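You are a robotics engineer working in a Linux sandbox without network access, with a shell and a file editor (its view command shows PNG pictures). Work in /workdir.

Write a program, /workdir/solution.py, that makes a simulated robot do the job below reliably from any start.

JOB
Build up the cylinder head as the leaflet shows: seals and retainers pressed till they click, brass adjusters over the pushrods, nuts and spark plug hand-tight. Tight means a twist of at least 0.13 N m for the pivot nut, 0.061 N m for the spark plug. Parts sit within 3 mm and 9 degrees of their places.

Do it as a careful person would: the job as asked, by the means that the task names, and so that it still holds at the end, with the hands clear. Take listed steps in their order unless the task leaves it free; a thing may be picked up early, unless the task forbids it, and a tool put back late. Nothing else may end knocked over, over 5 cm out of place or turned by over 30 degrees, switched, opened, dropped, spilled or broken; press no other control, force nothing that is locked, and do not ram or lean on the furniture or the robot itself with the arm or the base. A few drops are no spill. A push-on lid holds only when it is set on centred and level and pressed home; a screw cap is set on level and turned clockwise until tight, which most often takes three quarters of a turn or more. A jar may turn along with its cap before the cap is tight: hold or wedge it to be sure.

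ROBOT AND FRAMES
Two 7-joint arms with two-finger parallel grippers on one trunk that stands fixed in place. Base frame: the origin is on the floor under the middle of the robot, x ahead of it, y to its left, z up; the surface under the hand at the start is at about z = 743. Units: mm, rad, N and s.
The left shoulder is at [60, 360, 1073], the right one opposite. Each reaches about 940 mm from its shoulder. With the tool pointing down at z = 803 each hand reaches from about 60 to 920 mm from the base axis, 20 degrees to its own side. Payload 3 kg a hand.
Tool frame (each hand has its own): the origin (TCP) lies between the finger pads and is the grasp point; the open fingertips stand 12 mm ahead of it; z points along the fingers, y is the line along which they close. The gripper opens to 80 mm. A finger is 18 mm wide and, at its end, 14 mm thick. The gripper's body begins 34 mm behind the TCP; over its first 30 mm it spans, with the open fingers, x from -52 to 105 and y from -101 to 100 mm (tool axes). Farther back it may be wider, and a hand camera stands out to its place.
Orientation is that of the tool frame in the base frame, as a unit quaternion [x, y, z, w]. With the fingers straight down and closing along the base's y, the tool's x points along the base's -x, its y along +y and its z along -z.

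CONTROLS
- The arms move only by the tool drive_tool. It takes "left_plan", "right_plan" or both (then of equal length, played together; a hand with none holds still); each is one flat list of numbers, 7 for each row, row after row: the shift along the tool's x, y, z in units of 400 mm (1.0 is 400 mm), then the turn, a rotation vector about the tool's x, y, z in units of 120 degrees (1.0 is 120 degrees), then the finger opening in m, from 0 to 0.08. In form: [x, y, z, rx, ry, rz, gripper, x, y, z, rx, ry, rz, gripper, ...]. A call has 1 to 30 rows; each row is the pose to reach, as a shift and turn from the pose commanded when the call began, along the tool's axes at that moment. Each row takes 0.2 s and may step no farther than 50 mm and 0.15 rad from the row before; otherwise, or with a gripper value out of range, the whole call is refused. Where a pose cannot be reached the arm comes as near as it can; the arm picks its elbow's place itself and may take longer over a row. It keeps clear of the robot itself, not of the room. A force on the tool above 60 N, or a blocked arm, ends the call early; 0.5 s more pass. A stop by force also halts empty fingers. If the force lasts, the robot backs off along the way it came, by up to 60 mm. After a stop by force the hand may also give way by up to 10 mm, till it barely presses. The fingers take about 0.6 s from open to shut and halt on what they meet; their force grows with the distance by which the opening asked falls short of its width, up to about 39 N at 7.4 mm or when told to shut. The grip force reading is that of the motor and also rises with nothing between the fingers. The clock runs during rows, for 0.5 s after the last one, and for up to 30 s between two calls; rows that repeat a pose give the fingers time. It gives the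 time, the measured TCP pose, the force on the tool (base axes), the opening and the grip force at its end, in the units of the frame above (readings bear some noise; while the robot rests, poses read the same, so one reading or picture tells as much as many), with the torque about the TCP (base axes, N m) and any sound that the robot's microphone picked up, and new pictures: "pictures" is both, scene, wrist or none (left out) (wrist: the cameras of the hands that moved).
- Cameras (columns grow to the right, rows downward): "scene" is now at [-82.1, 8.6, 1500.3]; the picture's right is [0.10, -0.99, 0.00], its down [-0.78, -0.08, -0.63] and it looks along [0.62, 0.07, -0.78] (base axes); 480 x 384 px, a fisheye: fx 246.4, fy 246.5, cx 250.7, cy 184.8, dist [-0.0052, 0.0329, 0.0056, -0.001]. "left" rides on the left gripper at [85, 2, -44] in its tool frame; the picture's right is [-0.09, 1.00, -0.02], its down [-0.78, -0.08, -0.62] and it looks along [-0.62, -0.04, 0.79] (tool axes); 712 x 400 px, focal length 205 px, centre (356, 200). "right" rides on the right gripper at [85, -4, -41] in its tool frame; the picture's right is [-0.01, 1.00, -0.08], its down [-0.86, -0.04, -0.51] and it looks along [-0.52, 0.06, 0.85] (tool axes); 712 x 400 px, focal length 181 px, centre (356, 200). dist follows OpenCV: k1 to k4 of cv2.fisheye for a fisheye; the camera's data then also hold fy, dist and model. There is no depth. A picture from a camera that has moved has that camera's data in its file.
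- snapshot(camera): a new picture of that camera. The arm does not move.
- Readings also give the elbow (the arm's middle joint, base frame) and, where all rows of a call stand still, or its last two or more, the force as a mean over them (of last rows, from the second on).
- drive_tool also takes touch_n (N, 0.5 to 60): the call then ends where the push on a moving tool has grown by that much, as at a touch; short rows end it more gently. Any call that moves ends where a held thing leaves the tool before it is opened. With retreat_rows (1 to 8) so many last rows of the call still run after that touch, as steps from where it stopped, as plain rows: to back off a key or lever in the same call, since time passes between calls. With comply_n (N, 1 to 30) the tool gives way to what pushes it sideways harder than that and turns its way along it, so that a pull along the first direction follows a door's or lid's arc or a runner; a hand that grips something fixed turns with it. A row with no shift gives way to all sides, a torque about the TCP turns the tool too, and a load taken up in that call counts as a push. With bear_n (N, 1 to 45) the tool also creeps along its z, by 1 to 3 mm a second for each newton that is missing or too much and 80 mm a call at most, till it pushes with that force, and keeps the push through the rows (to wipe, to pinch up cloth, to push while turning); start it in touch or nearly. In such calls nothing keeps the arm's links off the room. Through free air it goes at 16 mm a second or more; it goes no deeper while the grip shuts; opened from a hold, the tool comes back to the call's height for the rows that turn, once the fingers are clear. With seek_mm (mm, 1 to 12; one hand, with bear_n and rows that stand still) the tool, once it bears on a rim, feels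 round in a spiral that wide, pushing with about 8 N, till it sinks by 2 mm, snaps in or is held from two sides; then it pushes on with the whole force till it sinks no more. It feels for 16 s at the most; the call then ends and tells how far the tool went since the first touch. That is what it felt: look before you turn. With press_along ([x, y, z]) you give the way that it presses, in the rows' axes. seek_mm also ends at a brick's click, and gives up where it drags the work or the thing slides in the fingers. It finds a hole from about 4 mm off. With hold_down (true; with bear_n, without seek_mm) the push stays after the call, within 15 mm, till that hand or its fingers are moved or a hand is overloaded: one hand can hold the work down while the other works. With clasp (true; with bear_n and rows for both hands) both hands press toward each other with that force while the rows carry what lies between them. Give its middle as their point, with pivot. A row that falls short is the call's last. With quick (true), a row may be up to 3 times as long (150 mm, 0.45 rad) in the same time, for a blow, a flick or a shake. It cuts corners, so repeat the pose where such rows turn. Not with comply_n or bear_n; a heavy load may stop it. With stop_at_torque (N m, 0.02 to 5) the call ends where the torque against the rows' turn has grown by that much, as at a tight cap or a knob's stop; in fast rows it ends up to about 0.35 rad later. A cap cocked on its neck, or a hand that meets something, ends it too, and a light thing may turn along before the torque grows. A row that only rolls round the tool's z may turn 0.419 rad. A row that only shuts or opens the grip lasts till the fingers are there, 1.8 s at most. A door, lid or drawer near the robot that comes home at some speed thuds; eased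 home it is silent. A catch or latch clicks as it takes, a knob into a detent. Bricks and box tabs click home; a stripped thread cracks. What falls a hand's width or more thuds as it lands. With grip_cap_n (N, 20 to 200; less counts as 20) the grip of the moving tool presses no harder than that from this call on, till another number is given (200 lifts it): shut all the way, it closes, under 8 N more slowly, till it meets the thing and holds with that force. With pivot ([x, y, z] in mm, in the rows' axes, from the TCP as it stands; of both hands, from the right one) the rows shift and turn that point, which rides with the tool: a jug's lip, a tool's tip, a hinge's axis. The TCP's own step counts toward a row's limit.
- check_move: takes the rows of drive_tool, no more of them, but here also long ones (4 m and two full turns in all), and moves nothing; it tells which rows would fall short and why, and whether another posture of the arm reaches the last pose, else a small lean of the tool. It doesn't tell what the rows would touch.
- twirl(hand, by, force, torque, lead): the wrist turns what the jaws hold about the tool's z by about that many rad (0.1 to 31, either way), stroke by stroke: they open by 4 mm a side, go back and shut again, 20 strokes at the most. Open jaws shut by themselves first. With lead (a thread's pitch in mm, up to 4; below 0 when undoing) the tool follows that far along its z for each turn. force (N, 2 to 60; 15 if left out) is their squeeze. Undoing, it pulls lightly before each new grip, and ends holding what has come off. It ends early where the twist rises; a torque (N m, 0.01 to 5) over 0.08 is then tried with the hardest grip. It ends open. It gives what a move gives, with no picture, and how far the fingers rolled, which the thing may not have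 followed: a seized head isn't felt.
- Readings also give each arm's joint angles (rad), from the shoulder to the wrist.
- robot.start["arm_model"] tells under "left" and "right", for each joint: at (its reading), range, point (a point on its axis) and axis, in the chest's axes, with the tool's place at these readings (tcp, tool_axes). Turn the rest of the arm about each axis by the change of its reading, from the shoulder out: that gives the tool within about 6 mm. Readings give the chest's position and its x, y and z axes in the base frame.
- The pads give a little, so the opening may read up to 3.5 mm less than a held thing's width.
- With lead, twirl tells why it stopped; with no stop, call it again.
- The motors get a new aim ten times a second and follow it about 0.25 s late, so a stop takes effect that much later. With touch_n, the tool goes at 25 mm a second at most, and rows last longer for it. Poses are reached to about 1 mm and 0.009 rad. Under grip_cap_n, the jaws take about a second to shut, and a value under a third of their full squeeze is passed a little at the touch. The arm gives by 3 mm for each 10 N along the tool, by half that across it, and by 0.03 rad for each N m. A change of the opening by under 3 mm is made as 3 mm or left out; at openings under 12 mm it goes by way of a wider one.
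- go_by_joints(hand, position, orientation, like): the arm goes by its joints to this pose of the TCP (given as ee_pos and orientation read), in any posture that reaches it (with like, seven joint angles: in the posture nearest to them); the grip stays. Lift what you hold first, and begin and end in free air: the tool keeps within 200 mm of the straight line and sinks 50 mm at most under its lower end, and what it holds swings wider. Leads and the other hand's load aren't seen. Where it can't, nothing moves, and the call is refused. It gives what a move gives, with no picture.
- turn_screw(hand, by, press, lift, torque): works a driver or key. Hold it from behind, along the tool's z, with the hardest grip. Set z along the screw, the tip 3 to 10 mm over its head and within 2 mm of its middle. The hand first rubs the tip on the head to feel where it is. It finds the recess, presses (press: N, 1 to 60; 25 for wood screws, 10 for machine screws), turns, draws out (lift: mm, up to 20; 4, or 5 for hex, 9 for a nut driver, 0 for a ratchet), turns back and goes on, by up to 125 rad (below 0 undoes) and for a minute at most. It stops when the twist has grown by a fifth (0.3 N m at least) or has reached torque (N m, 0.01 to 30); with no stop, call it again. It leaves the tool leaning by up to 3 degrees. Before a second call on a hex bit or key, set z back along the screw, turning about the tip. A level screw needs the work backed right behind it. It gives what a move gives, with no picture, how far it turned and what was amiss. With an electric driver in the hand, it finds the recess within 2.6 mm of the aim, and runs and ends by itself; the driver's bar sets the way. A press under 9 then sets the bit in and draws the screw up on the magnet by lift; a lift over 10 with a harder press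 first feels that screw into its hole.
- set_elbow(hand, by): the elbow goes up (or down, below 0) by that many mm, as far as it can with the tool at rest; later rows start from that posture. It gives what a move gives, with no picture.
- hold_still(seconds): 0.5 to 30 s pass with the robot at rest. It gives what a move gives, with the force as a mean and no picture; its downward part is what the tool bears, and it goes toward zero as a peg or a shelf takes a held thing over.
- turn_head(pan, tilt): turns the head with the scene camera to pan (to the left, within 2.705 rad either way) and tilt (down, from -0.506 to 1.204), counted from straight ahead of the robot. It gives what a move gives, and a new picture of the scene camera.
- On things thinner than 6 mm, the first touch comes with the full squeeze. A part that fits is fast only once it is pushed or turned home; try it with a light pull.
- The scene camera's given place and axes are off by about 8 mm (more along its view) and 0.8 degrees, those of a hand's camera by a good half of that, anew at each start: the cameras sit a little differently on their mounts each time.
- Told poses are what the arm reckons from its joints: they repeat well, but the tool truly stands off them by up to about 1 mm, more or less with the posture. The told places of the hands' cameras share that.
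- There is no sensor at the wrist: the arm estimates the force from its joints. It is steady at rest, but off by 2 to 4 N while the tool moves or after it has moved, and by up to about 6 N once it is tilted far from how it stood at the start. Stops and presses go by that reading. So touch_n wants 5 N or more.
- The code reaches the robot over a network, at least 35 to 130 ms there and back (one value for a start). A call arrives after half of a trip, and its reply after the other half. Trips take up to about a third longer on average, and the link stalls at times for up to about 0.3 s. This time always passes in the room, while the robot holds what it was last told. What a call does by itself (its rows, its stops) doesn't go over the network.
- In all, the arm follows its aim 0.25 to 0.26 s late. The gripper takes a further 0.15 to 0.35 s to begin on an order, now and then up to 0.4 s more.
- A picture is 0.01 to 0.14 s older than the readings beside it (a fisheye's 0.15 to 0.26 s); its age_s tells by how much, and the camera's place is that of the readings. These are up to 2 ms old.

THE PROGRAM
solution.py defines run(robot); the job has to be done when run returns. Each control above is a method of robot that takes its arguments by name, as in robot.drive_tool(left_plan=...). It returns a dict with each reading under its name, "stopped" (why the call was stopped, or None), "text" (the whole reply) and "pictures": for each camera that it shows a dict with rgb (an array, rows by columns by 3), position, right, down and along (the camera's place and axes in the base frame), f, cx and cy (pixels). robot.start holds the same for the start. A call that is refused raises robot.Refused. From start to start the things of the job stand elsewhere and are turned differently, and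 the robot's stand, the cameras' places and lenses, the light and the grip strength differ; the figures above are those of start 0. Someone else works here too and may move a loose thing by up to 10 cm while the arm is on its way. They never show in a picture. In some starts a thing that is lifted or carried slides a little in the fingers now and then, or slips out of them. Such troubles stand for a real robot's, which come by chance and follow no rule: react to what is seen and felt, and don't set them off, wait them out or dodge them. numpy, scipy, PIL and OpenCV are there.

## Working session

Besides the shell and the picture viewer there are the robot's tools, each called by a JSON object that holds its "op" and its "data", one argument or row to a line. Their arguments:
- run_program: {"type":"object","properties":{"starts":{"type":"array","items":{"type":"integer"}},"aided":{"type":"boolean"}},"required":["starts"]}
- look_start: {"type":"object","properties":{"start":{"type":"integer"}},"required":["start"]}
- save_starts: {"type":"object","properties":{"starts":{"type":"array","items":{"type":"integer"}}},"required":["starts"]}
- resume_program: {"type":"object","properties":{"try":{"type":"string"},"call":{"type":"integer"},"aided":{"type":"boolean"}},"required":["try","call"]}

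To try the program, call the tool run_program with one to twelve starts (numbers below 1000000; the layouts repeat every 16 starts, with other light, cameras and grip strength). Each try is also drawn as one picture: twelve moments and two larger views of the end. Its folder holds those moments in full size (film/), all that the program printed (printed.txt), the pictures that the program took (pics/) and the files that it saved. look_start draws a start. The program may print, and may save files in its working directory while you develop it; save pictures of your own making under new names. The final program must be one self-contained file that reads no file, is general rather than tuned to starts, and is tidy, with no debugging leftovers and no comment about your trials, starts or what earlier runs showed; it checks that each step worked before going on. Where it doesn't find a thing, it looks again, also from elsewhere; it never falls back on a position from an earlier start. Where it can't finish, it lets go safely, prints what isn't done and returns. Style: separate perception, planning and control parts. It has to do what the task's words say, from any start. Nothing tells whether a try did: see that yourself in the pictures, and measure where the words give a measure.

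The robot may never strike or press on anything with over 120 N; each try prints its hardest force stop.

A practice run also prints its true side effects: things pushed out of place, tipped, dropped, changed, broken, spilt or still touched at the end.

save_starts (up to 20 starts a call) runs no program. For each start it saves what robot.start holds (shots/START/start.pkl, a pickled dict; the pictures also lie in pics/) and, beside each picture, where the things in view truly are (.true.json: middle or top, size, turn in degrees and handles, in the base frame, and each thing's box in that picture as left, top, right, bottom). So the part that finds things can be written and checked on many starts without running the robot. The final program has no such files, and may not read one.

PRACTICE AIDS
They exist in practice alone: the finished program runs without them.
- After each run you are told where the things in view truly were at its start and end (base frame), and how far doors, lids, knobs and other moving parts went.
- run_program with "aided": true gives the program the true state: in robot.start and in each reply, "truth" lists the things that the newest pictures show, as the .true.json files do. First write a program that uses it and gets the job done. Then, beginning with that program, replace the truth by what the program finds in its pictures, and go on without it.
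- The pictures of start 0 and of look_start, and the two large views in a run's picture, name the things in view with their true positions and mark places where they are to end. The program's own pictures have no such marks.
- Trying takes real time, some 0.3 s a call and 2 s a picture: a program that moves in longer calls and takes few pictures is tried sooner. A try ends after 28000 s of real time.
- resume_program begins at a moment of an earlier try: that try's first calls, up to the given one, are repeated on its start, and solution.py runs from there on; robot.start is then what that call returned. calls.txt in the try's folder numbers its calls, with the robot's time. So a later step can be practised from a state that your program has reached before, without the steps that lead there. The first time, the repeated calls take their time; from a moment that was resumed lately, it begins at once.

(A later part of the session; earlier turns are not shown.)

```bash
cd /workdir/dev; cat t3.py t4.py t2.py; cat ../runs/008_start1/printed.txt | cut -c1-260 | head -30; head -c 1500 ../runs/008_start1/calls.txt; ls ../runs/008_start1 ../runs/012_start0 ../runs/012_start0/pics | head -70
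```

```text
from lib import *
for s in map(int,sys.argv[1:]):
    V,h=load_survey(s); t=time.time()
    T=truth(s); sc=np.mean([t['size'][2]/89.5 for t in T if t['name']=='pushrod'] or [0]); tz=np.median([t['foot_top_z'][0] for t in T])
    print(s,end=' ')
    h=find_head(V[:2])
    m={}
    for k in HANDS:
        W=[v for v in V if v.hand==k]; m[k]=mount_shift(W); W[0].fix[:3]=m[k]
    sco,h2=search_head(V,h)
    sup,b=calibrate(V,h2)
    print('%.1fs'%(time.time()-t),'%s %s %.1f s%.3f (%.3f) dz %.1f sco %.2f sup %.2f'%(b.pose.p.round(1),(h.pose.p-b.pose.p).round(),np.degrees(heading(b.pose.R[:,0])),b.scale,sc,b.place([0,0,-DECK_HEIGHT])[2]-tz,sco,sup))
    print('     ',*[(v.fix*[1,1,1,1e3,1e3,1e3]).round(1) for v in V[:2]],*[(m[v.hand]-v.fix[:3]).round(1) for v in V[:2]])
    pickle.dump((b.pose.p,b.pose.R,b.scale,[v.fix for v in V[:2]]),open(f'/tmp/cal{s}.pkl','wb'))
from lib import *
for s in map(int,sys.argv[1:]):
    V,h=load_cal(s); t=time.time(); print(s,end=' ')
    sr,r=find_rack(V[2::2],h); t1=time.time()-t
    sl,l=find_leaflet(V,h)
    L=[x for x in truth_all(s) if x['kind']=='leaflet']
    print('%.1f %.1fs'%(t1,time.time()-t),'R %.2f'%sr,h.local(r.pose.p).round(),'%.1f'%np.degrees(heading(r.pose.R[:,0])-heading(h.pose.R[:,0])),'L %.2f'%sl,h.local(l.pose.p)[:2].round(),l.place([91,125,0]).round(),'%.1f %.3f'%(np.degrees(heading(l.pose.R[:,0])),l.scale),[(x['centre'],x['yaw']+90,x['size']) for x in L])
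    pickle.dump([(b.pose.p,b.pose.R,b.scale) for b in (r,l)],open(f'/tmp/fix{s}.pkl','wb'))
from lib import *
ims=[]
for s in map(int,sys.argv[1:]):
    d=load(f'../shots/{s}/start.pkl'); t=time.time()
    V=[mkview(d,h,np.zeros(6)) for h in HANDS]
    b=find_head(V); dt=time.time()-t
    T=truth(s); sc=np.mean([t['size'][2]/89.5 for t in T if t['name']=='pushrod'] or [0]); tz=np.median([t['foot_top_z'][0] for t in T])
    if b is None: print(s,'NONE'); continue
    sup,b,fx=fit_head(V,b,0)
    print(s,'%.1fs'%dt,'%s %.1f s%.3f (%.3f) table err %.1f sup %.2f'%(b.pose.p.round(),np.degrees(heading(b.pose.R[:,0])),b.scale,sc,b.place([0,0,-DECK_HEIGHT])[2]-tz,sup))
twirl 0.07 t 681.8 [500.2, -52.8, 871.6] F [-0.5, -2.0, -0.6] Tz 0.06 op 19.4 0.0 {'stopped': 'the twist at the wrist rose to the torque asked for', 'fingers rolled': '6.702', 'strokes': '5'}
  TRUTH [([500.0, -53.0, 843.0], -106.0, 0, [807.0, 879.0])]
twirl 0.1 t 693.8 [500.2, -52.8, 871.6] F [-0.3, 0.1, -0.7] Tz -0.03 op 19.4 0.2 {'stopped': 'the twist at the wrist rose to the torque asked for', 'fingers rolled': '0.035', 'strokes': '2'}
  TRUTH [([500.0, -53.0, 843.0], -114.0, 0, [807.0, 879.0])]
twirl 0.14 t 706.6 [500.4, -52.5, 871.6] F [0.2, -1.4, -1.6] Tz 0.06 op 19.4 0.0 {'stopped': 'the twist at the wrist rose to the torque asked for', 'fingers rolled': '0.035', 'strokes': '2'}
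  TRUTH [([500.0, -53.0, 843.0], -117.0, 0, [807.0, 879.0])]
twirl 0.2 t 718.6 [500.6, -52.5, 871.7] F [-0.7, -1.3, -1.3] Tz 0.07 op 19.4 0.1 {'stopped': 'the twist at the wrist rose to the torque asked for', 'fingers rolled': '0.017', 'strokes': '2'}
  TRUTH [([500.0, -53.0, 843.0], -117.0, 0, [807.0, 879.0])]
twirl 0.3 t 727.4 [501.1, -53.4, 871.2] F [-0.2, -1.9, -0.6] Tz -0.05 op 19.4 0.1 {'fingers rolled': '1.501', 'strokes': '2'}
  TRUTH [([500.0, -53.0, 843.0], -119.0, 0, [807.0, 879.0])]
joints t 730.5 [429.6, -249.8, 999.6] F [-0.1, 1.5, -1.4] Tz -0.03 op 79.9 0.1 
[-0.33 -0.35  0.2 ] [-0.73 -0.55  0.3 ] [-0.13 -0.05  0.2 ] [ 0.1 -0.   0.3  3.4 -2.9  1.3]
[-0.44  0.38  0.1 ] [-0.04 -0.22 -0.1 ] [-0.24 -0.42 -0.4 ] [-0.1 -0.4 -0.3 -0.9  1.8 -0.8]
[ 0.24 -0.57  0.  ] [-0.36 -0.47  0.4 ] [-0.26 -0.47 -0.1 ] [-0.3 -0.5  0.   3.6  2.6 -0.7]
[-0.22  0.44  0.1 ] [ 0.38 -0.06  0.4 ] [ 0.28 -0.06  0.2 ] [0.3 0.  0.2 3.5 5.3 1.7]
[-0.33  0.2   0.  ] [ 0.37 -0.8  -0.4 ] [-0.33 -0.4   0.  ] [-0.3 -0.2  0.2  0.   0.   1.4]
[-0.94 -0.09 -0.2 ] [-0.34 -0.09 -0.2 ] [ 0.06 -0.09 -0.1 ] [-0.  -0.2  0.  -1.6 -2.3  0.4]
[-0.04 -0.47 -0.2 ] [-0.54 -0.17  0.5 ] [-0.24 -0.17  0.  ] [-0.3 -0.2  0.  -2.9 -3.4  0.8]
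[-0.24  0.34  0.  ] [-0.74 -0.66 -0.1 ] [ 0.16 -0.06 -0.1 ] [ 0.1 -0.2  0.   1.  -3.9  2.3]
hand t 787.6 [401.1, -9.5, 1080.0] F [0.1, -1.5, -2.5] Tz -0.02 op 79.9 0.1 
hand t 788.7 [399.6, -10.7, 1150.4] F [0.2, -1.2, -3.1] Tz -0.05 op 79.9 0.1 
hand t 793.8 [400.2, -9.7, 1119.3] F [0.4, -0.5, -1.0] Tz -0.01 op 79.9 0.2 
hand t 801.3 [400.7, -9.9, 1120.4] F [0.5, -0.4, -2.3] Tz -0.18 op 79.9 0.0 
1 2.8 s drive_tool
2 2.8 s check_move
3 2.9 s check_move
4 4.6 s drive_tool
5 5.3 s drive_tool
6 6.1 s drive_tool
7 6.8 s drive_tool
8 7.6 s drive_tool
9 8.4 s drive_tool
10 9.1 s drive_tool
11 9.9 s drive_tool
12 10.6 s drive_tool
13 11.4 s drive_tool
14 12.1 s drive_tool
15 12.9 s drive_tool
16 13.6 s drive_tool
17 14.4 s drive_tool
18 15.1 s drive_tool
19 15.9 s drive_tool
20 16.6 s drive_tool
21 17.4 s drive_tool
22 18.1 s drive_tool
23 18.9 s drive_tool
24 19.6 s drive_tool
25 20.4 s drive_tool
26 21.1 s drive_tool
27 21.9 s drive_tool
28 22.6 s drive_tool
29 23.4 s drive_tool
30 24.1 s drive_tool
31 24.9 s drive_tool
32 25.6 s drive_tool
33 26.4 s drive_tool
34 27.1 s drive_tool
35 27.9 s drive_tool
36 28.6 s drive_tool
37 29.4 s drive_tool
38 30.1 s drive_tool
39 30.9 s drive_tool
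40 31.6 s drive_tool
41 33.0 s drive_tool
42 34.5 s drive_tool
43 35.9 s drive_tool
44 36.9 s drive_tool
45 37.8 s drive_tool
46 38.8 s drive_tool
47 39.7 s drive_tool
48 40.7 s drive_tool
49 40.7 s snapshot
50 42.1 s drive_tool
51 43.1 s drive_tool
52 45.9 s drive_tool
53 47.2 s drive_tool
54 48.2 s drive_tool
55 49.2 s drive_tool
56 50.1 s drive_tool
57 51.1 s drive_tool
58 52.0 s drive_tool
59 52.1 s snapshot
60 53.2 s drive_tool
61 54.8 s drive_tool
62 57.0 s drive_tool
63 58.5 s drive_tool
64 60.1 s drive_tool
65 61.6 s drive_tool
66 63.2 s drive_tool
67 63.2 s snapshot
68 64.2 s drive_tool
69 66.4 s drive_tool
70 67.3 s drive_tool
71 69.5 s drive_tool
72 71.1 s drive_tool
73 72.7 s driv../runs/008_start1:
00_None.pkl
01_None.pkl
02_None.pkl
03_None.pkl
04_None.pkl
05_hand.pkl
06_hand.pkl
07_hand.pkl
08_hand.pkl
calls.txt
film
film.png
pics
printed.txt
solution.py

../runs/012_start0:
calls.txt
film
film.png
pics
printed.txt
solution.py
survey.pkl

../runs/012_start0/pics:
000_left.json
000_left.png
000_right.json
000_right.png
000_scene.json
000_scene.png
003_left.json
003_left.png
004_left.json
004_left.png
006_left.json
006_left.png
007_left.json
007_left.png
009_left.json
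009_left.png
010_left.json
010_left.png
013_right.json
013_right.png
014_right.json
014_right.png
016_right.json
016_right.png
017_right.json
017_right.png
019_right.json
019_right.png
020_right.json
020_right.png
```

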